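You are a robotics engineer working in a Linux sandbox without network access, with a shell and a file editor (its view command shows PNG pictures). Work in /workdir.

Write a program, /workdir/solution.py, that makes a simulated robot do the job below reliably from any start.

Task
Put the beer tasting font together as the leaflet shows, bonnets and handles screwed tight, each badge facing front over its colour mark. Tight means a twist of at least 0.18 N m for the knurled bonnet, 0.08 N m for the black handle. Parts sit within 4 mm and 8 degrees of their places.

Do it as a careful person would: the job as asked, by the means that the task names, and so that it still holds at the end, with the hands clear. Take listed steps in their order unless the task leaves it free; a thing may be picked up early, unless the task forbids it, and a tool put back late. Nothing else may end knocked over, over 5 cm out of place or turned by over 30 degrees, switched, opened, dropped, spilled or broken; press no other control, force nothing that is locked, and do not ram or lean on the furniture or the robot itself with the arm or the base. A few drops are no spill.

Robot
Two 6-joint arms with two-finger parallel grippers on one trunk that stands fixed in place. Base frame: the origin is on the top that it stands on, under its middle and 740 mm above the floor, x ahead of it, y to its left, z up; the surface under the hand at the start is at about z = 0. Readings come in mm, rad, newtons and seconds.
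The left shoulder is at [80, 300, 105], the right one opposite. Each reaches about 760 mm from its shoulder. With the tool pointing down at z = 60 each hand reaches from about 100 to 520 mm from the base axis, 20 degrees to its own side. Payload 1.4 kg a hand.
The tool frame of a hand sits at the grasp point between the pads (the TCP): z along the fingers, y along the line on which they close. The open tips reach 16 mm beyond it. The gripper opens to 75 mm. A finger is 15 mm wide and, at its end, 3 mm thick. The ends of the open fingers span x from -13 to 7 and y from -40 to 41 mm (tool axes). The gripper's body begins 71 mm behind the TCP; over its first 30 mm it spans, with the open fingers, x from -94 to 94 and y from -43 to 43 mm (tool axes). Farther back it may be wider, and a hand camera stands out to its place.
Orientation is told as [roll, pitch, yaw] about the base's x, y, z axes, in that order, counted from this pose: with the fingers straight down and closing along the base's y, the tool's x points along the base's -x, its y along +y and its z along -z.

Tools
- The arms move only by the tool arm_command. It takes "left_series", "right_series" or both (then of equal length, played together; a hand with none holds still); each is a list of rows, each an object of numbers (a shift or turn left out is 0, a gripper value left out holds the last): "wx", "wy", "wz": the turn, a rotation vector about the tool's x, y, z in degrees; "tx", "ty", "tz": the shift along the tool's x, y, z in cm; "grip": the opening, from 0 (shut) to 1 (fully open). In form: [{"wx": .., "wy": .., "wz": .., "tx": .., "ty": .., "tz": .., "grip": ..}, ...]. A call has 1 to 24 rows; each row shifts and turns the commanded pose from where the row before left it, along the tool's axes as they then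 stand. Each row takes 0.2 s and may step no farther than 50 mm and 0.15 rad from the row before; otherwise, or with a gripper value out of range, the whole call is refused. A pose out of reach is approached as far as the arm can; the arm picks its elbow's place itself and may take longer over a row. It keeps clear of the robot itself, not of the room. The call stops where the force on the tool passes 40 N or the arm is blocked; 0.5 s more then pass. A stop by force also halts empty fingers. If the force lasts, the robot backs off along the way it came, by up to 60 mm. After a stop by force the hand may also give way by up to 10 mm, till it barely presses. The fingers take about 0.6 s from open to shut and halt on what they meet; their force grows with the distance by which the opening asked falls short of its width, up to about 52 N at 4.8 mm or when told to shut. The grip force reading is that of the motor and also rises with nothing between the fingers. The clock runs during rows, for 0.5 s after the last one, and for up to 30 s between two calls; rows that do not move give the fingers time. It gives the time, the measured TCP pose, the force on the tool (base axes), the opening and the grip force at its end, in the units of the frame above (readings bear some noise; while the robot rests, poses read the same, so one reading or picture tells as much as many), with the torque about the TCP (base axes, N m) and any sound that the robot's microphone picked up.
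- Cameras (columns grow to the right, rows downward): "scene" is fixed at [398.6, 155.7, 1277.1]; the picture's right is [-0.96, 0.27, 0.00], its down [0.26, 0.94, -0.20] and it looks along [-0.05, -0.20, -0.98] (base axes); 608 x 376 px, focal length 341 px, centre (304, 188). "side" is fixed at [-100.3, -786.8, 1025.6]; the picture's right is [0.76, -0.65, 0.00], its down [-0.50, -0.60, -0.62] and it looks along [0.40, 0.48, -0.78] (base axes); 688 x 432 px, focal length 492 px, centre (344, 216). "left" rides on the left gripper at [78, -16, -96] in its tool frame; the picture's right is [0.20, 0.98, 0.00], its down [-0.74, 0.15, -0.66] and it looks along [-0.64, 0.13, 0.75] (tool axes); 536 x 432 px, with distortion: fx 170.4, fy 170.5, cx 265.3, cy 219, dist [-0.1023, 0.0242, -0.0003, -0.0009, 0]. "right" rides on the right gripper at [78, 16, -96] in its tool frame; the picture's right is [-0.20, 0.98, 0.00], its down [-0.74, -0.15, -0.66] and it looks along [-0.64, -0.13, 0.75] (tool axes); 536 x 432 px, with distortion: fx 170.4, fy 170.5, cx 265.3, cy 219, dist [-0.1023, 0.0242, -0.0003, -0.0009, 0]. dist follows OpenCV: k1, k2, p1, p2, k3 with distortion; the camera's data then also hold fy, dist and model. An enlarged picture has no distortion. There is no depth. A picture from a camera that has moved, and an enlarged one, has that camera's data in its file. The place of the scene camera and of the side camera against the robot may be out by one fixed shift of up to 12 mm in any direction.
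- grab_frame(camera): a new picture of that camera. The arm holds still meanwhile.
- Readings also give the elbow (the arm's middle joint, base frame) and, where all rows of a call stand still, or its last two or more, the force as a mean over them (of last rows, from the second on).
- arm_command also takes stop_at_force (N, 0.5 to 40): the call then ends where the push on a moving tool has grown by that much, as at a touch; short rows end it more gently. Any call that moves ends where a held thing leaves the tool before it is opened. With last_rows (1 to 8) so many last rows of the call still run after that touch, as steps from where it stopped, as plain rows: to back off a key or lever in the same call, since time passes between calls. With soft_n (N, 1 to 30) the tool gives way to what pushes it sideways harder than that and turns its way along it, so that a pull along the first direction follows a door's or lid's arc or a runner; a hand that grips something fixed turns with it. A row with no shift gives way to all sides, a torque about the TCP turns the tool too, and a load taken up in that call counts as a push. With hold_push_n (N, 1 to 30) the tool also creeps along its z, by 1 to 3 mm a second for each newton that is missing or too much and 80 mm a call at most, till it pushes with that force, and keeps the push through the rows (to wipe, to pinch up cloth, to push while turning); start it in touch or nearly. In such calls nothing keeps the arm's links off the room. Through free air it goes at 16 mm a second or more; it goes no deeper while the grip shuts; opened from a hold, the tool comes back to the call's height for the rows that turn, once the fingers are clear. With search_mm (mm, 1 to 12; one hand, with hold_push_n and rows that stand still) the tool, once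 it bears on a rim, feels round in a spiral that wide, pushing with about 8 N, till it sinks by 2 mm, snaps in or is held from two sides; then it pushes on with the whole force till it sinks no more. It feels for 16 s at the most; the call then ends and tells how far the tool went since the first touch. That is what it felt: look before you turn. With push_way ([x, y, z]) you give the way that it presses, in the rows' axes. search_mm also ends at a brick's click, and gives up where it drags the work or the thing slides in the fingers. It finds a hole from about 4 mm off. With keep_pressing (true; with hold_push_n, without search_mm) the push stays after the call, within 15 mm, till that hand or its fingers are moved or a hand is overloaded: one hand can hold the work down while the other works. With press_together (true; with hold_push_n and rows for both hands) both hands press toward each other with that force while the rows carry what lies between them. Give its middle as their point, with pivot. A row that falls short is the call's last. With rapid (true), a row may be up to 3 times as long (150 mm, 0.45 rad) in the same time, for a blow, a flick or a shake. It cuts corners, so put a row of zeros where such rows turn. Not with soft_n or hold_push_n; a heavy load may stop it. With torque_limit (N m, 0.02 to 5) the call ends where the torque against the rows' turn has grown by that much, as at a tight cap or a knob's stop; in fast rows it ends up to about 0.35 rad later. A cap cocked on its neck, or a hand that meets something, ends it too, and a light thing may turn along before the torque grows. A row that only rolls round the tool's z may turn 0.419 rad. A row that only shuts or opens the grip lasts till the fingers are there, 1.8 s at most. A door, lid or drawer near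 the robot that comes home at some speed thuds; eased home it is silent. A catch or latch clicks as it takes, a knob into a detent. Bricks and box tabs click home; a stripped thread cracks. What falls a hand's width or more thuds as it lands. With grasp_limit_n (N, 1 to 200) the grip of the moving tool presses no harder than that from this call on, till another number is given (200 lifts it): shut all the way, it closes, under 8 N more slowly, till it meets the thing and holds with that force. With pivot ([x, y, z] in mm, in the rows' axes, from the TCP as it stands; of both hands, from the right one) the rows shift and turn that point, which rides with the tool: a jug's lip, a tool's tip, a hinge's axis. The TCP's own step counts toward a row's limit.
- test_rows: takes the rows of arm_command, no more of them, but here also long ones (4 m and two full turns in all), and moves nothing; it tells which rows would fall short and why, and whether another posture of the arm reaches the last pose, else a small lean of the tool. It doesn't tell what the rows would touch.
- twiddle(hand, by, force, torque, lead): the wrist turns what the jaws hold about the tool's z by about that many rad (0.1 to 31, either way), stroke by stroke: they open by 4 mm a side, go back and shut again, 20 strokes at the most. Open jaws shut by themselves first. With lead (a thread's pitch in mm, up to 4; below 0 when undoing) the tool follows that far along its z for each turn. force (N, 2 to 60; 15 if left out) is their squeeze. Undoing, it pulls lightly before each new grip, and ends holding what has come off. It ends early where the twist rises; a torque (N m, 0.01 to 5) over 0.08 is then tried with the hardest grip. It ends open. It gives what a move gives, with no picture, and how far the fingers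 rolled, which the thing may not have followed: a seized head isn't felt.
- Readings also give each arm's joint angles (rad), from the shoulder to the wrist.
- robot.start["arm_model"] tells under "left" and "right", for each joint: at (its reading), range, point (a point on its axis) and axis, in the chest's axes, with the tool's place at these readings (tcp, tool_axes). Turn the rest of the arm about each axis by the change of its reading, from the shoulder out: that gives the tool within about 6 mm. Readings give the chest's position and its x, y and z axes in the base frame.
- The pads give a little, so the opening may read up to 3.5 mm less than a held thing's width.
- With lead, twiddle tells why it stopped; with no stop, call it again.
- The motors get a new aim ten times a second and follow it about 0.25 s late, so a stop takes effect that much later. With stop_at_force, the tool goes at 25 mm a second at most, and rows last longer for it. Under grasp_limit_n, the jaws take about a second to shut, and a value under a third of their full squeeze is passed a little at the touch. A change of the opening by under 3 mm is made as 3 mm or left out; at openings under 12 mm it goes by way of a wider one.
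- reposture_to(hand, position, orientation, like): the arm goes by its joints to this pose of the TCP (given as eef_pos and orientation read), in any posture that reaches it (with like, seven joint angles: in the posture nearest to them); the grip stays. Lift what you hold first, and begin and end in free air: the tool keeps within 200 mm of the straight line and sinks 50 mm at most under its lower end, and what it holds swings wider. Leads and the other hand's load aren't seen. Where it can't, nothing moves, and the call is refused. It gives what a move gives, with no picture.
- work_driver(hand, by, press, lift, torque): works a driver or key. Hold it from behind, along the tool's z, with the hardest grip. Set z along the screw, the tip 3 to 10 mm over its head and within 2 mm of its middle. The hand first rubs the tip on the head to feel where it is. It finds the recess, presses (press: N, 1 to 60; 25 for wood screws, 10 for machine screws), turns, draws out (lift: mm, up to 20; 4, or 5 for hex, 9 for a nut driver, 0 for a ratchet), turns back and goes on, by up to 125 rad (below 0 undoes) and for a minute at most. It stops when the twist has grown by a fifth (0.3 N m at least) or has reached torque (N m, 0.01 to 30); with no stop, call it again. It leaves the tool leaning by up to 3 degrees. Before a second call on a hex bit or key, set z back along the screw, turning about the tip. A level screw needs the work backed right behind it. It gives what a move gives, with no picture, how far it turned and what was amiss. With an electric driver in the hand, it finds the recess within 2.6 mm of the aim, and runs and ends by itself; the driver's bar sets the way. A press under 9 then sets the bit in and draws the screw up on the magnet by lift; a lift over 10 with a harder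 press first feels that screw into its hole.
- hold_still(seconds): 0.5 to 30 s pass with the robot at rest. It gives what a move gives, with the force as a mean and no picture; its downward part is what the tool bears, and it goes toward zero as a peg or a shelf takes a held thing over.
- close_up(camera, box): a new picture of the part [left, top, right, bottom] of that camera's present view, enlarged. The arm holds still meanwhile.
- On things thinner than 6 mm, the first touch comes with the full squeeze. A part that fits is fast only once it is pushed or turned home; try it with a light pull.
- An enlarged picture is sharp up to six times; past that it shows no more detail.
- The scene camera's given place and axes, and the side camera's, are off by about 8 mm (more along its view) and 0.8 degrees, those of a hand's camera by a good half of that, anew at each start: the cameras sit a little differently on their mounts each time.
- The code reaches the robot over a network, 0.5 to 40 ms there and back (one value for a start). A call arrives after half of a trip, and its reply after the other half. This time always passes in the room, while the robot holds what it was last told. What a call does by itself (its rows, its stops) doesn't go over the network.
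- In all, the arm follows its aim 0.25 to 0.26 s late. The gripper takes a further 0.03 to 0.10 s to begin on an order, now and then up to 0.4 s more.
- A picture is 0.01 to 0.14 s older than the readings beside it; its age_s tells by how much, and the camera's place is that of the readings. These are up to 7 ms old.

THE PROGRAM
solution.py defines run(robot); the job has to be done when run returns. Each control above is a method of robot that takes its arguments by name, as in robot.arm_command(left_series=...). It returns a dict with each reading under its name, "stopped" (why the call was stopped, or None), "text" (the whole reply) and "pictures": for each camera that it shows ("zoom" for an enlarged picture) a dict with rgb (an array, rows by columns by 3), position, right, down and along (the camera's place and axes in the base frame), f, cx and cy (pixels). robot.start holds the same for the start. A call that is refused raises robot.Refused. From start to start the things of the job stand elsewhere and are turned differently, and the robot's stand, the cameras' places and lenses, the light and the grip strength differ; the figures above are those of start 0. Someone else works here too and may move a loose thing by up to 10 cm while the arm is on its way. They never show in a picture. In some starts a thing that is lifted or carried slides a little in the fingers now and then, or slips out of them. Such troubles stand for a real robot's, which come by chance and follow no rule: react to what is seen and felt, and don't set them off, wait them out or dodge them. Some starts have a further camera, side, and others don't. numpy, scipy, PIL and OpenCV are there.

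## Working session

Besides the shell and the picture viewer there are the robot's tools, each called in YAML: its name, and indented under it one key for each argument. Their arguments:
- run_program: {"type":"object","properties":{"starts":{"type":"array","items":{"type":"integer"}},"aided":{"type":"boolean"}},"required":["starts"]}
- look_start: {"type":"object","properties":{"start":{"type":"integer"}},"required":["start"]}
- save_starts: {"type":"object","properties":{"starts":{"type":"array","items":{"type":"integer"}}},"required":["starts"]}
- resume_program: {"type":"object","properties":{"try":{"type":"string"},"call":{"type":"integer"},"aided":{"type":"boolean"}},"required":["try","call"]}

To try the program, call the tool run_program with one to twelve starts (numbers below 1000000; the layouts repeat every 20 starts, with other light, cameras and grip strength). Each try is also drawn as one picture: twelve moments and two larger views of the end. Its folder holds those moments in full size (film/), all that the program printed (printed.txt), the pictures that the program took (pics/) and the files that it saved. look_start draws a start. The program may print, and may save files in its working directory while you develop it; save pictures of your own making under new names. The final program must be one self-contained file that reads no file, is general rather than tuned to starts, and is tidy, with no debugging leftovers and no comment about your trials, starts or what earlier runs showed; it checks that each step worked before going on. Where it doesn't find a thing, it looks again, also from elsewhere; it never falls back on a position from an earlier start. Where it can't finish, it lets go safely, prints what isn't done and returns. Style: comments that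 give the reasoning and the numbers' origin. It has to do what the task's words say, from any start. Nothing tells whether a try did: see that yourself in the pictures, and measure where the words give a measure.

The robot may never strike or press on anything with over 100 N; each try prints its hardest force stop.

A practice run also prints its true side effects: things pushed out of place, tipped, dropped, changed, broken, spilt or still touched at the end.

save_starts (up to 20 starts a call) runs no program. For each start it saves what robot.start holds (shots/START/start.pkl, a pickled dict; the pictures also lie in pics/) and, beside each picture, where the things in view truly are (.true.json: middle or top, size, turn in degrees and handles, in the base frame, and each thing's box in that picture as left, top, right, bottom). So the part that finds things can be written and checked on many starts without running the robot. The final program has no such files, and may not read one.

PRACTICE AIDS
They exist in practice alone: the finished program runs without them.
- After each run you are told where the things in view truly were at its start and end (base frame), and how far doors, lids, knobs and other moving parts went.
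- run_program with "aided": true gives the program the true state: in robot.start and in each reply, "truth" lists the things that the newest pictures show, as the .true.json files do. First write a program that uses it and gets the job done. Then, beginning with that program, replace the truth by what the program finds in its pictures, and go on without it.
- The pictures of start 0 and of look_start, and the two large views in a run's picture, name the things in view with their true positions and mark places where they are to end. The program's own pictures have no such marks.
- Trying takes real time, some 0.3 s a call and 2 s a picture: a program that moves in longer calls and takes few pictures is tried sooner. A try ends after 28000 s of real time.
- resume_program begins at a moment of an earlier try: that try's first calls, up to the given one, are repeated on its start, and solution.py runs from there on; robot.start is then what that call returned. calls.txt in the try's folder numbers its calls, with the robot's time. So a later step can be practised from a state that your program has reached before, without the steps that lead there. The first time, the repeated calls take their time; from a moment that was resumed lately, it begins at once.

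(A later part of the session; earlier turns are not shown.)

```bash
cd /workdir && cat src/j_job.py src/h_plan.py
```

```text
# ======================================================================== the job

# For each kind: the height of its foot when the job is done, when it is let go, and when it
# first meets something on the way down (mm over the table), measured on the assembled font.
HEIGHTS = {'pin': (172, 172, 198), 'washer': (198, 202, 238), 'bonnet': (191, 195, 238),
           'handle': (224.5, 227.5, 238), 'badge': (199, 199, 215)}


def relays(bench, part):
    """Stops at which a part may be put down to be gripped anew."""
    stops = [Stop(part, T, 16) for T in stored_places(bench, part.kind)]
    front, spots = apply(bench.font.T, (-240, -30, 0)), []
    others = [thing for thing in bench.obstacles() if thing is not part]
    for spot in sorted(np.c_[lattice((120, 30), (420, 30)) + (290, -50), np.full(9 * 29, 15)], key=lambda p: math.dist(p, front)):
        if (len(spots) < 4 and all(math.dist(spot, other) > 110 for other in spots)
                and all(thing.distance(spot[None])[0] > part.radius + 15 for thing in others)):
            spots.append(spot)
    return stops + [Stop(part, T, 4) for spot in spots for T in resting_poses(bench, part, spot, 8)
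                    if not (part.kind == 'pin' and T[2, 2] > .9)]


def next_carry(bench, goal):
    """The carry to the goal, or else the first of two or three that lead there."""
    part, grasps = goal.part, list_grasps(goal.part.kind)
    start, tight = (Stop(part, above_ground(bench, part), 16, slack=slack) for slack in (0, .35))
    direct = best_carry(bench, grasps, start, goal)
    if direct:
        return direct
    stops = relays(bench, part)
    fitting = [grasp for grasp in grasps if any(goal.best(arm, grasp)[0] > 0 for arm in bench.arms.values())]
    lasts = {stop: best_carry(bench, fitting, stop, goal) for stop in stops}
    for ways, start in ((grasps, start), (rough_grasps(part.kind), tight)):
        firsts = [carry for carry in (best_carry(bench, ways, start, stop) for stop in stops) if carry]
        twos = [carry for carry in firsts if lasts[carry.end]]
        if twos:
            return max(twos, key=lambda carry: min(carry.merit, lasts[carry.end].merit))
        for carry in sorted(firsts, key=lambda carry: -carry.merit):
            if any(lasts[stop] and best_carry(bench, grasps, carry.end, stop) for stop in stops):
                return carry
    raise Stuck(f'no arm can bring the {part.name} to its place')


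def confirm(bench, arm, part, T, doubt, least=.35):
    """Looks whether a part is near T, from where the arm is and then from two other sides."""
    for turned_by in (None, -.5, .5):
        bench.put(part, T, doubt)
        if turned_by is not None:
            arm = go_and_see(bench, part.centre(), 220 if part.radius > 100 else 150, 45 * DEG, turned_by, arm)
        if arm and look_at_part(arm, part, least, wary=True):
            part.kind in PATCHES or truth('tray', 'grid')
            LOG('confirm', part.name, untwist(inv(T) @ part.T) * ([1] * 3 + [1 / DEG] * 3))
            return
    raise Lost(f'the {part.name} is not where it was put')


def sits(part, T, within=3.):
    """Whether the part is so near T; 4 mm are allowed."""
    middle = np.linalg.norm(part.centre() - apply(T, part.middle))
    return middle < within and min(apart(part.T, T @ S)[1] for S in symmetries(part.kind)) < 10 * DEG


def deliver(carry):
    """Picks the part up and places it. If it will not go in, it is put back where it was."""
    pick(carry)
    for _ in range(3):
        try:
            return place(carry)
        except Failed as failure:
            LOG('TROUBLE', failure)
            if not carry.arm.held:
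                raise
    place(Carry(carry.arm, carry.grasp, carry.start, carry.start), insist=False)
    raise Lost(f'the {carry.start.part.name} does not go in')


def bring(bench, goal, done, near=0.):
    """Carries a part to the goal, come what may, till done(arm) says that it sits there. If it
    lies within near mm of the goal, done is first left to put it right."""
    part, trouble, arm = goal.part, 'it does not sit right', None
    for _ in range(12):
        try:
            if part not in bench.things:
                hunt(bench, part)
                LOG('found', part.name, part.centre(), part.T[:3, 2])
            if math.dist(part.centre(), apply(goal.T, part.middle)) < near and done(arm):
                return
            carry = next_carry(bench, goal)
            arm = carry.arm
            LOG('carry', part.name, carry.arm.hand, 'final' if carry.end is goal else carry.end.T[:3, 3], round(carry.ease, 2), untwist(carry.grasp.G).round(1), carry.grasp.cost)
            deliver(carry)
            if carry.end is not goal:
                confirm(bench, arm, part, carry.end_T, resting_doubt(part, carry.end_T, 4))
            elif done(arm):
                return
        except Failed as failure:
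            LOG('TROUBLE', failure)
            if arm and arm.held or str(failure) == str(trouble) and isinstance(failure, Stuck):
                raise
            trouble = failure
            if isinstance(failure, (Lost, Stuck)):
                bench.forget(part)
    raise Failed(f'the {part.name} is not in its place: {trouble}')


def riding_side(arm, part, ways, marks=()):
    """Which of the ways to lie (poses by their names) fits the tray or the grid best, seen from
    the front; and that fit's score. marks are further edges to go by."""
    bench, pictures = arm.bench, arm.pictures((part.centre(), 155))
    arm.sight(bench.font, pictures)
    views, doubt = [(p, part.solids + list(marks)) for p in pictures], spread(1.5, 1.5, .4, .004, .001, .008)
    fits = {side: search(views, T, doubt, bench.blockers(part)) for side, T in ways.items()}
    side = max(fits, key=lambda side: fits[side].score)
    bench.note(arm.hand, part, pictures, fits[side])
    LOG('riding', side, np.array([f.score for f in fits.values()]), untwist(inv(ways[None]) @ fits[side].T))
    truth('tray', 'grid')
    bench.put(part, fits[side].T)
    return side, fits[side].score


def fit_tray(bench):
    """The hand would hit the spouts over the tray's place. So the tray is set down with only its
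    back 12 mm between the rails, and pushed in from there. The rails leave 2 mm at each end, less
    than is known of how it sits in the hand: one end goes down first, well inside, and is slid
    against its rail."""
    tray, = bench.all('tray')
    outside, home = (bench.font.T @ flat(x, 0, math.pi / 2, PLATE_TOP) for x in (-148, TRAY_X))

    def one_end_first(s):
        def tipped(aside, angle, z=0.):
            return outside @ shift(s * (aside - 134.5), 0, z) @ turn(Y, -s * angle) @ shift(s * 134.5)

        return Stop(tray, tipped(9, 4 * DEG), 10, then=[tipped(-8, 4 * DEG), tipped(-7, 0, -3), tipped(-2, 0, -3)])

    def done(arm):
        expected = home @ shift(y=apply(inv(home), tray.centre())[1])
        for _ in range(8):
            bench.put(tray, expected)
            arm = go_and_see(bench, tray.centre(), 220, 40 * DEG, 0., arm) or arm
            # An end that rides on its rail is 9 mm up and 2 mm or more too far out.
            ways = {s or None: expected @ shift(4 * s, 0, 4.5 * abs(s)) @ turn(Y, -s * .034) for s in (0, -1, 1)}
            side, score = riding_side(arm, tray, ways)
            if score < .42:
                confirm(bench, arm, tray, tray.T, spread(5, 6, 2, .015, .015, .04))
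            offs = apply(inv(home) @ tray.T, [(-134, 0, 0), (134, 0, 0)]) - [(-134, 0, 0), (134, 0, 0)]
            along, out = offs[:, 0].mean(), np.abs(offs[:, 1]).max()
            LOG('tray', round(along, 1), round(out, 1))
            if out > 65 or abs(along) > 60:
                break
            if abs(along) > 6.5 or side and (out < 3 or expected is home):
                push_end(bench, tray, np.sign(along))
                expected = home @ shift(y=offs[:, 1].mean())
            elif out > 3:
                push_home(bench, tray, PLATE_TOP + 9)
                expected = home
            else:
                return True
        return False

    bring(bench, first_goal(bench, {one_end_first(s): 0 for s in (1, -1)}), done, 50)
    bench.put(tray, home @ shift(np.clip(apply(inv(home), tray.centre())[0], -2, 2)))


def fit_grid(bench):
    """To pass under the spouts, the grid is held leaning by 45 degrees. Its front edge is set on
    the tray's rim; let go, it tips down, and its chamfered feet centre it. The rim then lies in
    the notch between edge and feet, which takes it from 4.5 mm in front to 2 mm behind."""
    tray, grid = bench.all('tray') + bench.all('grid')
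    hinge = shift(TRAY_X - 27.8, apply(inv(bench.font.T), tray.centre())[1], PLATE_TOP + 22.2)
    leaning, home = (bench.font.T @ shift(x) @ hinge @ turn(Y, -lean) @ flat(27.8, 0, math.pi / 2, -6.2)
                     for x, lean in ((-1.5, 45 * DEG), (0, 0)))

    # It may ride 6 mm up with its feet on the tray's rim: at the back (0), at the left (1) or
    # right end (-1), or at a back corner (2, -2). Its bright front edge and its back edge tell most.
    ways = {None: home, 0: home @ shift(0, -4, 3) @ turn(X, -.115)}
    for s in (-1, 1):
        ways[s] = home @ shift(z=3) @ turn(Y, -s * .023)
        ways[2 * s] = ways[s] @ shift(y=-4) @ turn(Z, -s * .03)
    marks = [Line((-134, 27.8, 6.2), (134, 27.8, 6.2), -Z, BRIGHT, 4.), Line((-134, -27.8, 13.8), (134, -27.8, 13.8), Z, ANY, 3.)]

    def done(arm):
        pushed = False
        for _ in range(8):
            arm = go_and_see(bench, apply(home, grid.middle), 220, 40 * DEG, 0., arm)
            # Its many parallel edges fit by 0.4 even where it lies quite askew.
            confirm(bench, arm, grid, home, spread(5, 3, 2, .05, .01, .02), least=.5)
            if not sits(grid, home, 60):
                break
            along = apply(inv(home), grid.centre())[0]
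            side = np.sign(along) if abs(along) > 3.5 else riding_side(push_home(bench, grid, PLATE_TOP + 22), grid, ways, marks)[0]
            if side is None:
                return True
            pushed = abs(along) > 3.5 or side and not pushed
            if pushed:
                push_end(bench, grid, np.sign(side))
            else:
                drag_forward(bench, grid)
        return False

    bring(bench, Stop(grid, leaning, 10, leaning[:3, 2]), done, 50)


def fit_three(bench, kind):
    """Puts a part of this kind on each tap, or each badge in its socket; the easiest first."""
    final, let_go_at, met_at = HEIGHTS[kind]
    while any(part not in bench.fitted for part in bench.all(kind)):
        taken = [y for part, y in bench.fitted.items() if part.kind == kind]
        goals = {Stop(part, bench.font.T @ shift(TAP_X * (kind != 'badge'), y, let_go_at), met_at - let_go_at): y
                 for part in bench.all(kind) if part not in bench.fitted
                 for y, colour in zip((TAP_PITCH, 0, -TAP_PITCH), bench.marks) if y not in taken and part.colour in (None, colour)}
        goal = best_order(bench, list(goals))[1] if kind == 'badge' else first_goal(bench, goals)
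        part, seat = goal.part, shift(z=final - let_go_at) @ goal.T
        rests = goal.T if kind in THREADS else seat

        def done(arm):
            confirm(bench, arm, part, rests, spread(.8, .8, 2.5, .02, .02, .02))
            if not sits(part, rests):
                return False
            bench.put(part, rests)
            if kind in THREADS:
                screw(bench, part, seat)
            return True

        bring(bench, goal, done)
        bench.fitted[part] = goals[goal]
        checkpoint(bench)


def first_goal(bench, goals):
    """Of the goals (with their y) on the leftmost place that can be served without regripping,
    the one whose part is the easiest to bring."""
    def merit(goal):
        part = goal.part
        carry = part in bench.things and best_carry(bench, list_grasps(part.kind), Stop(part, part.T, 16), goal)
        return carry.merit if carry else 0.

    for y in sorted(set(goals.values()), reverse=True):
        merits = {goal: merit(goal) for goal in goals if goals[goal] == y}
        if max(merits.values()) > 0:
            return max(merits, key=merits.get)
    return max(goals, key=goals.get)


def best_order(bench, goals):
    """Badges are in each other's way, on the board and on the font. Returns the greatest product
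    of eases that any order gives, and its first goal. Regripping needs a slot that is free."""
    options = [] if goals else [(1., None)]
    for goal in goals:
        part, stands = goal.part, goal.part.T
        carry = best_carry(bench, list_grasps('badge'), Stop(part, stands, 16), Stop(part, goal.T, goal.entry))
        part.T = goal.T
        later = best_order(bench, [other for other in goals if other is not goal])[0]
        part.T = stands
        options.append((later * (carry.merit if carry else .01 * (3.01 - len(goals))), goal))
    return max(options, key=lambda option: option[0])


def set_down(arm):
    """Lowers what the hand holds onto the table in front of the arm, and lets go."""
    part = arm.held
    if part:
        for stop in relays(arm.bench, part):
            for T in (stop.T @ S @ inv(arm.grip) for S in symmetries(part.kind)):
                if arm.held and arm.ease([T, shift(z=30) @ T], arm.held_width, part) > 0:
                    arm.travel(shift(z=30) @ T)
                    arm.glide(T, step=5)
                    let_go(arm, part, min(arm.held_width + 20, FULL_WIDTH))


def get_ready(bench):
    survey(bench)
    bench.marks = read_marks(bench)
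    for thing in bench.boards + bench.all('tray') + bench.all('grid'):
        if thing not in bench.things:
            seek(bench, thing)
    check_boards(bench)
    LOG(bench.marks, 'font', bench.font.T[:2, 3])


STEPS = [('finding the parts', get_ready), ('the tray', fit_tray), ('the grid', fit_grid)]
STEPS += [(f'the {kind}s', functools.partial(fit_three, kind=kind)) for kind in HEIGHTS]


def run(robot):
    rest(Bench(robot))


def rest(bench):
    robot = bench.robot
    steps = STEPS[getattr(bench, 'stage', 0):]
    try:
        while steps:
            steps[0][1](bench)
            steps.pop(0)
            bench.stage = len(STEPS) - len(steps); checkpoint(bench)
        print('The font is put together.')
    except Failed as failure:
        LOG(traceback.format_exc()); checkpoint(bench)
        print(f'Stopped, as {failure}. Not done:', ', '.join(name for name, _ in steps))
    try:
        for arm in bench.arms.values():
            set_down(arm)
        bench.clear_for()
    except Failed as failure:
        print(f'The hands are not parked, as {failure}.')


# ======================================================================== choosing grasps

class Grasp:
    """The tool's pose G in a part's axes, the width held there, the opening to come with,
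    the squeeze (N), and what speaks against it. Fingers that come askew turn the part as they
    shut, and then hold it as in the grasp square."""

    def __init__(self, G, width, opening, force, cost, square=None):
        self.G, self.width, self.opening, self.force, self.cost = G, width, opening, force, cost
        self.square = square or self


def cornered(point, heading, tilt):
    """The tilted tool with the lowest corner of its fingertips at the point."""
    return pointing(point, heading, tilt) @ shift(*-PAD_CORNER)


# Round parts are held from the side, since the wrist cannot point straight down as high up as
# the taps. Opening, squeeze, and ways to hold: the tilts (degrees from the axis; below 0 with the
# hand upside down), the height of the fingertips' corner, how far it reaches past the axis, the
# width there, and the cost. The later ways serve for parts that lie on the table.
ROUND = {'pin': (30, 20, [((35, 45, 55), 40, 1.5, 7.8, 0), ((60, 70), 42, -1, 7.8, .5), ((80, 90, 105), 42, 3, 7.8, .5),
                          ((-70, -90, -110), 48, 2, 7.8, 1)]),
         'washer': (38, 15, [((35, 45, 55), -1.5, .5, 20.9, 0), ((25, 35, 40), .9, .5, 20.9, .5)]),
         'bonnet': (50, 25, [((30, 37, 45, 55), 3, 2, 31.2, 0), ((60, 75, 90), 1.5, 5, 31.2, .5)]),
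         'handle': (44, 25, [((45, 52, 60), 50, 7, 26.3, 0), ((60, 66, 72), 52, 5, 26.3, .3), ((80, 90, 105), 56, 8, 26.5, .5),
                             ((70, 90, 105, 120), 32, 7, 23.2, .7), ((-70, -90, -110, -125), 52, 7, 24.3, 1)])}


# Further ways that only serve to get a part out of a tight spot. For rods: the height, how far
# the fingertips reach past the axis (a groove leaves little room), and the width.
ROUGH = {'washer': [((1, 12, 22), .9, 6, 20.9, 1)], 'bonnet': [((1, 15), 5, 6, 31.2, 1), ((105, 120), 1.5, 8, 31.2, 1)],
         'handle': [((1, 15, 30), 58, 6, 26.3, 1)]}
DISC = shift(z=47)      # the middle of a badge
RODS = {'pin': ((20, 4, 13.4), (45, 2.5, 7.8)), 'handle': ((61, 7, 26), (62, .5, 26), (34, 5, 21.5))}


def round_grasps(kind, ways):
    opening, force, _ = ROUND[kind]
    return [Grasp(shift(z=height) @ turn(X, math.pi * (tilt < 0)) @ cornered((past, 0, 0), 0, abs(tilt) * DEG),
                  width, opening, force, cost) for tilts, height, past, width, cost in ways for tilt in tilts]


def rough_grasps(kind):
    """More ways to hold a part; those across a rod also askew, with the jaws opened wider."""
    ways = [((side * tilt,), height, past - 13 * max(math.cos(tilt * DEG), 0), width, 1 + (past < 1))
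            for height, past, width in RODS.get(kind, ()) for tilt in (42, 55, 72, 90, 108, 128) for side in (1, -1)]
    across_rod = round_grasps(kind, ways) if ways else []
    askew = [Grasp(g.G @ turn(Z, skew), g.width, g.opening + 25 * abs(skew), g.force, g.cost + 2 * abs(skew), g)
             for g in across_rod for skew in (-.8, -.4, .4, .8)]
    return list_grasps(kind) + (round_grasps(kind, ROUGH[kind]) if kind in ROUGH else []) + across_rod + askew


@functools.lru_cache(maxsize=None)
def list_grasps(kind):
    if kind in ROUND:
        return round_grasps(kind, ROUND[kind][2])
    if kind == 'badge':
        # By the rim and slanted, so that the camera passes between the handles, which leaves
        # only some 10 degrees of choice; or by the faces.
        rims = [Grasp(DISC @ turn(X, roll * DEG) @ pointing((0, 0, 0), 0, tilt * DEG) @ shift(-2, 0, -9.5), 58, 70, 30, 0)
                for roll in range(-55, 56, 5) for tilt in range(0, 56, 5)]
        return rims + [Grasp(DISC @ pointing((0, 0, 0), way * 90 * DEG, tilt * DEG) @ shift(z=-6), 8, 32, 30, .1)
                       for way in (1, -1) for tilt in (1, 10, 25, 40, 50)]
    if kind == 'tray':
        return [Grasp(cornered((x, way * 26.7, 8), 0, tilt * DEG), 2, 26, 50, x / 100)
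                for way in (1, -1) for x in (0, 18) for tilt in (5, 12, 20, 35)]
    return [Grasp(cornered((x, 0, 6.5), 0, tilt * DEG), 55.6, 68, 60, abs(x) / 300)
            for x, tilt in ((20, 0), (17, 5), (-47, 20), (49, 20), (-30, 35), (-38, 28), (0, 10))]


def symmetries(kind):
    """The turns about its own z that leave a part as it was."""
    count = 24 if kind in ROUND else 1 if kind == 'badge' else 2
    return [turn(Z, 2 * math.pi * k / count) for k in range(count)]


def way_off(part, T, tool):
    """The shift, as steep as the jaws allow, that takes open fingers off a part at T."""
    outline, way = part_outline(part), unit(Z - tool[2, 1] * tool[:3, 1])
    depth = ((apply(T, outline[:, :3]) - apply(tool, PAD_CORNER)) @ way + outline[:, 3]).max()
    return shift(*way * max(depth + 10, 25))


class Stop:
    """A pose T in which a part is picked up or put down. It comes and goes along the direction
    way, and is free of what holds it from the distance entry on. Once down, it is led through
    the poses then before it is let go. By slack, the hand may come closer to things than usual."""

    def __init__(self, part, T, entry=0., way=Z, then=(), slack=0.):
        self.part, self.T, self.entry, self.way, self.then, self.slack = part, T, entry, way, then, slack
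        self.known = {}

    def best(self, arm, grasp):
        """The ease of the grasp here, and the part's pose among its likes that gives it."""
        if (arm, grasp) not in self.known:
            options = [(-1., self.T)]
            for T in (self.T @ S for S in symmetries(self.part.kind)):
                tool = T @ grasp.G
                if tool[2, 2] < .4 and joint_room(solve_joints(arm.hand, tool)) > -.1:
                    poses = [tool, way_off(self.part, T, tool) @ tool, shift(*self.way * (self.entry + 6)) @ tool]
                    ease = min(arm.ease(poses, grasp.opening, self.part) + self.slack, 1.)
                    if ease > 0:
                        # A clear view counts much, a straight wrist a little.
                        ease *= .1 + .9 * arm.in_view(self.part, T, poses[1]) ** 2
                        ease *= 1 - .05 * np.abs(arm.posture.joints(tool)[4:]).sum()
                    options.append((ease, T))
            self.known[arm, grasp] = max(options, key=lambda option: option[0])
        return self.known[arm, grasp]


class Carry:
    """One way to take a part from one stop to another."""

    def __init__(self, arm, grasp, start, end):
        self.arm, self.grasp, self.start, self.end = arm, grasp, start, end
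        self.ease, self.start_T = start.best(arm, grasp)
        if self.ease > 0:
            other, self.end_T = end.best(arm, grasp.square)
            self.ease = min(self.ease, other)
        self.merit = self.ease / (1 + 4 * grasp.cost)

    def tool(self, height):
        """The tool's pose that has the held part so high over its place."""
        return shift(*self.end.way * height) @ self.end_T @ inv(self.arm.grip)

    def height(self):
        return (self.end.part.T[:3, 3] - self.end_T[:3, 3]) @ self.end.way


def best_carry(bench, grasps, start, end):
    carries = (Carry(arm, grasp, start, end) for arm in bench.arms.values() for grasp in grasps)
    return max((carry for carry in carries if carry.ease > 0), key=lambda carry: carry.merit, default=None)
```

```bash
cd /workdir && cat src/g_hunt.py src/f_bench.py
```

```text
# ======================================================================== looking for lost parts

# Length and width of the patch that a small part makes from above.
PATCHES = {'pin': (55, 10), 'washer': (19, 19), 'bonnet': (28, 26), 'handle': (60, 24), 'badge': (52, 50)}
# What a part rests on when it has fallen over: rings, by their heights along it and their radii.
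RINGS = {'pin': ((0, 3), (10, 3), (20, 7), (30, 3.9), (40, 3.9), (52, 3.9), (64.5, 3.9)), 'bonnet': ((0, 15.6), (16, 15.6)),
         'handle': ((0, 9.2), (15.7, 9.2), (25, 10), (35, 10.8), (45, 11.6), (55, 12.5), (64.5, 13.25)),
         'badge': [(z, 3.5) for z in range(0, 71, 14)]}


def ground(bench, point):
    """The height of what a part would lie on there: table, board, plate, tray or grid."""
    heights = np.arange(44.5, 0, -1)
    line = np.column_stack([np.tile(point[:2], (len(heights), 1)), heights])
    inside = np.any([thing.distance(line) < 0 for thing in bench.things if thing.radius > 100], 0)
    return heights[inside.argmax()] + .5 if inside.any() else 0.


def lying(bench, part, point, yaw):
    """The pose of a part that lies with its middle over the point, as low as it can, and with
    its top toward yaw."""
    way, rises = np.array([math.cos(yaw), math.sin(yaw), 0]), np.arange(-.5, .51, .01)
    along = np.array(RINGS[part.kind])[:, 0] - part.height / 2
    heights = [ground(bench, point + s * way) + r for s, (_, r) in zip(along, RINGS[part.kind])]
    middles = (heights - np.outer(rises, along)).max(1) + .1 * np.abs(rises)
    slope = math.asin(rises[middles.argmin()])
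    return flat(*point[:2], yaw, middles.min()) @ turn(Y, math.pi / 2 - slope) @ shift(z=-part.height / 2)


def above_ground(bench, part):
    """A part's pose, raised if it lies on its side and is believed to be a little too deep."""
    rings = [(apply(part.T, (0, 0, z)), r) for z, r in RINGS.get(part.kind, ()) if abs(part.T[2, 2]) < .8]
    depths = [ground(bench, point) + r - point[2] for point, r in rings]
    return shift(z=max([0] + [depth for depth in depths if depth < 4])) @ part.T


def resting_poses(bench, part, point, count):
    """The ways in which a part can rest at a point, with count directions where that matters."""
    yaws, standing = np.linspace(0, 2 * math.pi, count, endpoint=False), flat(*point[:2], 0, ground(bench, point))
    if part.kind in ('tray', 'grid'):
        return [standing @ turn(Z, yaw / 2) for yaw in yaws]
    poses = [lying(bench, part, point, yaw) for yaw in yaws if part.kind in RINGS]
    if part.kind == 'badge':
        return poses + [T @ turn(Z, math.pi) for T in poses]
    return [standing] + poses


def stored_places(bench, kind):
    """The empty places for such a part on its board."""
    places = [board.T @ shift(x, y, z) for board in bench.boards
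              for stored, y, z in STORED[board.name] if stored == kind for x in (-75, 0, 75)]
    return [T for T in places if all(math.dist(t.T[:3, 3], T[:3, 3]) > 15 for t in bench.things if t.kind)]


def resting_doubt(part, T, slide, askew=1.):
    """Doubt about a pose that rests on something, tipping and turning about the part's middle."""
    upright_and_round = abs(T[2, 2]) > .9 and part.kind != 'badge'
    carried = adjoint(inv(T) @ shift(*apply(T, part.middle)))
    tip, spin = (.03, .001) if upright_and_round else (.05, .14)
    return carried @ spread(slide, slide, 1.3 * askew, tip * askew, tip * askew, spin) @ carried.T


def known(bench, part, T):
    """Whether a part at T would be where another one is known to be."""
    return any(other.distance(apply(T, [part.middle]))[0] < 3 for other in bench.things
               if other.kind in PATCHES and other is not part)


def sight_marks(arm, point, pictures):
    """Sights the board or font that is nearest to the point, which sets the arm right there."""
    marks = [t for t in arm.bench.things if t is arm.bench.font or t in arm.bench.boards]
    mark = min(marks, key=lambda t: t.distance(point[None])[0])
    return mark.distance(point[None])[0] > 130 or arm.sight(mark, pictures)


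def go_and_see(bench, point, distance, tilt, turned_by=0., rather=None):
    """Brings a hand's camera to a view of the point. Returns the arm, or None if neither can."""
    for arm in sorted(bench.arms.values(), key=lambda a: math.dist(point, arm_base(a.hand)) - 150 * (a is rather)):
        bench.clear_for(arm)
        T = viewpoint(arm, point, distance, tilt, turned_by)
        if T is not None:
            arm.travel(T, FULL_WIDTH)
            return arm
    return None


def try_poses(arm, part, poses, slide, pictures):
    """The poses to which a part's fits lead from these poses, the best first."""
    trials = []
    for part.T in poses:
        part.doubt = resting_doubt(part, part.T, slide)
        fit = arm.match(part, pictures, budget=1000, keep=2)
        trials.append((fit.all_round * math.sqrt(fit.hits), part.T @ twist(fit.x)))
    return [T for _, T in sorted(trials, key=lambda trial: -trial[0]) if not known(arm.bench, part, T)]


def identify(arm, part, point):
    """Tries all the ways in which the part could rest on the sight line through the point."""
    bench = arm.bench
    pictures = arm.pictures((point, part.radius + 35), wide=False)
    eye, poses = pictures[0].C[:3, 3], resting_poses(bench, part, point, 16)
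    if part.kind == 'bonnet':
        poses.append(poses[0] @ shift(z=part.height) @ turn(X, math.pi))
    poses = [shift(*(eye - point)[:2] * (apply(T, part.middle)[2] - point[2]) / (eye - point)[2]) @ T for T in poses]
    poses += [T for T in stored_places(bench, part.kind) if math.dist(T[:2, 3], point[:2]) < 50]
    found = try_poses(arm, part, poses, 6, pictures)
    if found and abs(found[0][2, 2]) < .8:
        # It may lie askew, across an edge or on a peg.
        T, middle = found[0], shift(*apply(found[0], part.middle))
        across_it = unit(np.cross(T[:3, 2], Z))
        found = try_poses(arm, part, [shift(z=z) @ middle @ turn(across_it, slope) @ inv(middle) @ T
                                      for slope in np.linspace(-.4, .4, 5) for z in (-3, 0, 3)], 4, pictures)
    for T in found[:1]:
        if part.kind != 'badge' and abs(T[2, 2]) < .8:
            T = shift(*T[:3, 3]) @ turn(Z, math.atan2(T[1, 2], T[0, 2])) @ turn(Y, lean_of(T))
        part.T, part.doubt = T, resting_doubt(part, T, 3, askew=2.)
        return arm.sight(part, pictures, .45, keep=5)
    return False


def scan(bench, part, point, reach, tilt=10 * DEG):
    """Looks for a small part within reach of the point, with a hand's camera."""
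    arm = go_and_see(bench, point, 200, tilt)
    if arm is None:
        return False
    pictures, level = arm.pictures((point, reach + 40)), max(ground(bench, point), BOARD_TOP) + 2
    sight_marks(arm, point, pictures)
    view = TopView(pictures, level, bench.blockers(part))
    feature = view.oddness(PATCHES[part.kind][1] + 25)
    view.only_near(point, reach + 50)
    spots = [np.r_[T[:2, 3], level] for T in view.patches(feature, *PATCHES[part.kind], 4)]
    if part.kind in ('washer', 'bonnet'):
        # These may be of the table's colour, but their outline is the same however they stand.
        poses = [resting_poses(bench, part, point + (*step, 0), 0)[0] for step in lattice((reach, 40), (reach, 40))]
        spots[:0] = [apply(T, part.middle) for T in try_poses(arm, part, poses, 10, pictures[1:])[:1]]
    return any(identify(arm, part, spot) for spot in spots)


def seek(bench, thing):
    """Finds a board, the tray or the grid: from the fixed cameras, or else from the hands."""
    if find(bench, thing, bench.overview()):
        return
    for y in (400, -450, 0):
        arm = go_and_see(bench, np.array([340., bench.font.T[1, 3] + y, 0.]), 380, 10 * DEG)
        if arm and find(bench, thing, {arm.hand: arm.pictures()}):
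            return
    raise Stuck(f'the {thing.name} is nowhere to be seen')


def hunt(bench, part):
    """Finds a lost part: round where it was, where the fixed cameras see something odd that
    has changed, and at last by sweeping the table and the corners under the font."""
    if part.board:
        visit(bench, part.board)
    last, part.board = part.centre() * [1, 1, 0] + BOARD_TOP * Z, None
    if ground(bench, last) + part.height > part.centre()[2]:
        part.doubt = resting_doubt(part, part.T, 3)
        arm = go_and_see(bench, part.centre(), 120 + part.radius, 35 * DEG)
        if arm and look_at_part(arm, part, .5, wary=True):
            return
    if part.kind not in PATCHES:
        return seek(bench, part)
    if scan(bench, part, last, 100):
        return
    for name, pictures in bench.overview().items():
        view = TopView(pictures, BOARD_TOP + 2, bench.blockers(part))
        feature = view.oddness(PATCHES[part.kind][1] + 25)
        view.only_table(bench.font)
        if name in bench.earlier:
            feature = np.minimum(feature, view.change(TopView(bench.earlier[name], BOARD_TOP + 2, [bench.pole])))
        for T in view.patches(feature, *PATCHES[part.kind], 3):
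            if scan(bench, part, T[:3, 3] + BOARD_TOP * Z, 30):
                return
    spots = [np.array([x, y, BOARD_TOP]) for x in (200, 370, 540) for y in range(-680, 681, 170)]
    for spot in sorted(spots, key=lambda spot: math.dist(spot, last))[:12]:
        if scan(bench, part, spot, 110, 30 * DEG):
            return
    raise Stuck(f'the {part.name} is nowhere to be seen')


def visit(bench, board):
    """Looks at a board from near, and returns the arm that did. If someone has moved the board,
    it is sought anew, and its parts go along."""
    for tilt in (15 * DEG, 25 * DEG, 5 * DEG):
        arm = go_and_see(bench, board.centre() - 25 * X, 250, tilt)
        if arm and arm.sight(board, arm.pictures((board.centre(), 140)), .55, wary=True):
            return arm
        seek(bench, board)
    raise Failed(f'the {board.name} is not to be seen from near')


def colours_at(pictures, points):
    """Which of the three colours is at which of three points."""
    chromas = []
    for picture, point in zip(pictures, points):
        pixels = picture.pixels(apply(inv(picture.C), point)).round().astype(int).clip(0, picture.size - 1)
        rgb = np.median(picture.rgb[pixels[:, 1], pixels[:, 0]], axis=0)
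        chromas.append(rgb / (rgb.sum() + 20))
    return max(itertools.permutations(COLOURS), key=lambda names: sum(c @ COLOURS[n] for c, n in zip(chromas, names)))


def read_marks(bench):
    """Each hand looks at the font from two sides, to learn its arm's errors. Returns the
    colours of the marks, from the left."""
    font, colours = bench.font, None
    for arm in bench.arms.values():
        bench.clear_for(arm)
        calibrate(arm)
        sightings = 0
        for tilt, turned_by in ((55, 0.), (40, .6), (30, 0.), (60, .4)):
            T = viewpoint(arm, apply(font.T, (-70, 0, 150)), 260, tilt * DEG, turned_by * SIDE[arm.hand])
            if T is not None and sightings < 2:
                arm.travel(T, FULL_WIDTH)
                pictures = arm.pictures((font.centre() + 40 * Z, 180))
                sightings += arm.sight(font, pictures, .55, wary=True)
                if sightings and not colours:
                    patch = np.c_[np.zeros(15), lattice((6, 3), (2, 2))]
                    marks = [apply(font.T, patch + (-7.75, y, 206.3)) for y in (TAP_PITCH, 0, -TAP_PITCH)]
                    colours = colours_at(pictures[1:] * 3, marks)
        if not sightings:
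            raise Failed(f'the {arm.hand} hand does not see the font')
    return colours


def check_boards(bench):
    """Looks at the parts on each board, reads the badges' colours, and finds what has strayed."""
    missing = []
    for board in bench.boards:
        arm = visit(bench, board)
        for kind, y, z in STORED[board.name]:
            row = [part for part in bench.things if part.board is board and part.kind == kind]
            pictures = [arm.pictures((part.centre(), part.radius + 25), wide=False)[0] for part in row]
            if kind == 'badge':
                # The top of the face, which the badge in front does not hide.
                patch = np.c_[np.full(15, -3.4), lattice((8, 4), (2, 2)) + (0, 65)]
                for part, colour in zip(row, colours_at(pictures, [apply(part.T, patch) for part in row])):
                    part.solids, part.colour, part.name = part_model(kind, colour).solids, colour, f'{colour} badge'
            missing += [part for part, picture in zip(row, pictures) if not arm.sight(part, [picture], .45)]
    LOG('missing', [p.name for p in missing])
    for part in missing:
        bench.forget(part)
    # These were gone before the first pictures, so a change since then does not point to them.
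    earlier, bench.earlier = bench.earlier, {}
    for part in missing:
        part.board = None
        hunt(bench, part)
        LOG('found', part.name, part.centre(), part.T[:3, 2])
    bench.earlier = earlier


# ======================================================================== the bench

class Bench:
    """What is known of the work place."""

    def __init__(self, robot):
        self.robot, self.readings = robot, robot.start
        self.things, self.font, self.earlier, self.doubts = [], None, {}, Doubts()
        self.marks, self.fitted = (), {}
        self.boards = [parts_board_model(), handle_board_model()]
        self.parts = [part_model('tray'), part_model('grid')]
        for board in self.boards:
            for (kind, y, z), x in itertools.product(STORED[board.name], (-75, 0, 75)):
                self.parts.append(part_model(kind))
                self.parts[-1].board, self.parts[-1].T, self.parts[-1].doubt = board, shift(x, y, z), STORED_DOUBT
        self.cameras = {name: Picture(data) for name, data in robot.start['pictures'].items() if name not in SIDE}
        self.arms = {hand: Arm(self, hand) for hand in SIDE}
        # The scene camera's pole stands on the base frame's origin.
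        self.pole = Thing('pole', [upright(0, 0, 0, 900, 60)], (0, 0, 300), 400, np.eye(4))
        # The font stands about in the middle of the table, 840 mm from the wall on its left.
        self.wall = Thing('wall', [Box((-900, 760, 0), (900, 900, 900))], (0, 0, 0), 1500, shift(y=-190))

    def other(self, arm):
        return self.arms['left' if arm.hand == 'right' else 'right']

    def all(self, kind):
        return [part for part in self.parts if part.kind == kind]

    def obstacles(self):
        foot = [Box((-55, -105, 0), (45, 105, 22)), upright(0, 0, 0, 105, 42)]
        feet = [Thing('foot', foot, (0, 0, 50), 130, arm.posture.base() @ shift(*arm_base(hand)[:2])) for hand, arm in self.arms.items()]
        return self.things + [self.pole, self.wall] + feet

    def blockers(self, thing):
        return [t for t in self.things if t is not thing] + [t for arm in self.arms.values() for t in arm.body()]

    def put(self, thing, T, doubt=None):
        """Corrects a thing's pose, and with a board that of the parts on it."""
        riders = [part for part in self.parts if part.board is thing]
        for part in riders:
            part.T = T @ inv(thing.T) @ part.T
        thing.T = T
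        if doubt is not None and thing in self.boards:
            self.doubts.renew(thing.name, doubt)
        elif doubt is not None:
            thing.doubt = doubt
        if thing not in self.things:
            self.things += [thing] + riders
        for arm in self.arms.values():
            if arm.held is thing:
                arm.grip = inv(arm.tool()) @ T

    def slide(self, thing, pictures, fit):
        """Shifts a board, the tray or the grid lengthwise if that fits clearly better."""
        by = slid([(picture, thing.solids) for picture in pictures], fit, self.blockers(thing))
        if by:
            LOG('slid', thing.name, round(by), round(fit.score, 2))
            self.put(thing, thing.T @ shift(by + fit.x[0]), FOUND_DOUBT if thing in self.boards else thing.doubt + spread(4, [0] * 5))
        return by

    def learn(self, rate, prior, fit):
        errors = self.doubts.learn(rate, prior, fit)
        for hand, arm in self.arms.items():
            arm.posture.x += errors[hand]
        for board in self.boards:
            if board in self.things:
                self.put(board, board.T @ twist(errors[board.name]))

    def correct(self, thing, prior, fit):
        """Gives the thing that share of a fit's twist which its own doubt has in the prior."""
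        gain = thing.doubt @ np.linalg.inv(prior)
        thing.doubt = thing.doubt - gain @ (prior - fit.cov) @ gain.T
        self.put(thing, thing.T @ twist(gain @ fit.x))

    def forget(self, part):
        if part in self.things:
            self.things.remove(part)

    def clear_for(self, arm=None):
        """One arm works at a time; the other waits behind the robot."""
        for other in sorted(self.arms.values(), key=lambda other: other is arm):
            *_, beside, behind, parked = park_poses(other.hand)
            away = apart(other.tool(), parked)[0] < 60
            if other is arm and away:
                other.glide(behind, beside)
            elif other is not arm and not away:
                other.travel(beside)
                other.glide(behind, parked)

    def enlarged(self, camera, centre, radius):
        lens = self.cameras[camera]
        return Picture(self.robot.close_up(camera=camera, box=zoom_box(lens, centre, radius))['pictures']['zoom'], lens.C)

    def overview(self):
        """From each fixed camera, the wide picture and three enlarged ones that cover the table."""
        self.clear_for()
        return {name: [Picture(self.robot.grab_frame(camera=name)['pictures'][name], lens.C)]
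                + [self.enlarged(name, (370, y, 30), 290) for y in (300, -130, -540)] for name, lens in self.cameras.items()}

    def note(self, *what):
        pass


def park_poses(hand):
    """The way aside, drawn in to pass the wall. At its end, behind the robot, not even the
    elbow hides the table from the fixed cameras or is in the other arm's way."""
    ways = [(heading, 190, 285, 35) for heading in (25, 50, 75, 100, 130)] + [(140, 240, 170, 0)]
    return [flat(*arm_base(hand)[:2], heading * DEG * SIDE[hand]) @ pointing((out, 0, z), 0, tilt * DEG)
            for heading, out, z, tilt in ways]


def viewpoint(arm, point, distance, tilt, turned_by=0.):
    """A free tool pose from which the camera sees a point past the fingers: as near as may be
    to the given distance, tilt, and heading off the arm's own direction. None if there is none."""
    radial = math.atan2(*(point - arm_base(arm.hand))[1::-1])
    options = itertools.product(np.arange(0, 71, 10) * DEG, np.arange(-80, 81, 20) * DEG, (1, 1.25, 1.5, 1.9))
    for t, heading, farther in sorted(options, key=lambda o: 1.5 * abs(o[0] - tilt) + abs(o[1] - turned_by) + 2 * o[2]):
        T = pointing((0, 0, 0), radial + heading, t)
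        T[:3, 3] = point - T[:3, :3] @ (arm.mount[:3, 3] + distance * farther * unit([-.2, 0, 1]))
        q = arm.posture.joints(T)
        if joint_room(q) > .15 and np.delete(arm.clearances([q], FULL_WIDTH, arm.in_the_way()), 1).min() > 20 and arm.ease([T], FULL_WIDTH) > .3:
            return T
    return None


def calibrate(arm):
    """Finds the hand camera's true place from the fingers, which it sees against the bare table
    between the arms."""
    s = SIDE[arm.hand]
    arm.travel(pointing((150, 100 * s, 130), -75 * DEG * s))
    pictures, widths = [], []
    for width in (75, 45, 19, 0):
        arm.open(width)
        pictures += arm.pictures((apply(arm.tool(), (0, 0, -15)), 52), wide=False)
        widths.append(arm.width())
    arm.mount, score = find_mount(pictures, widths, arm.mount)
    return score
```

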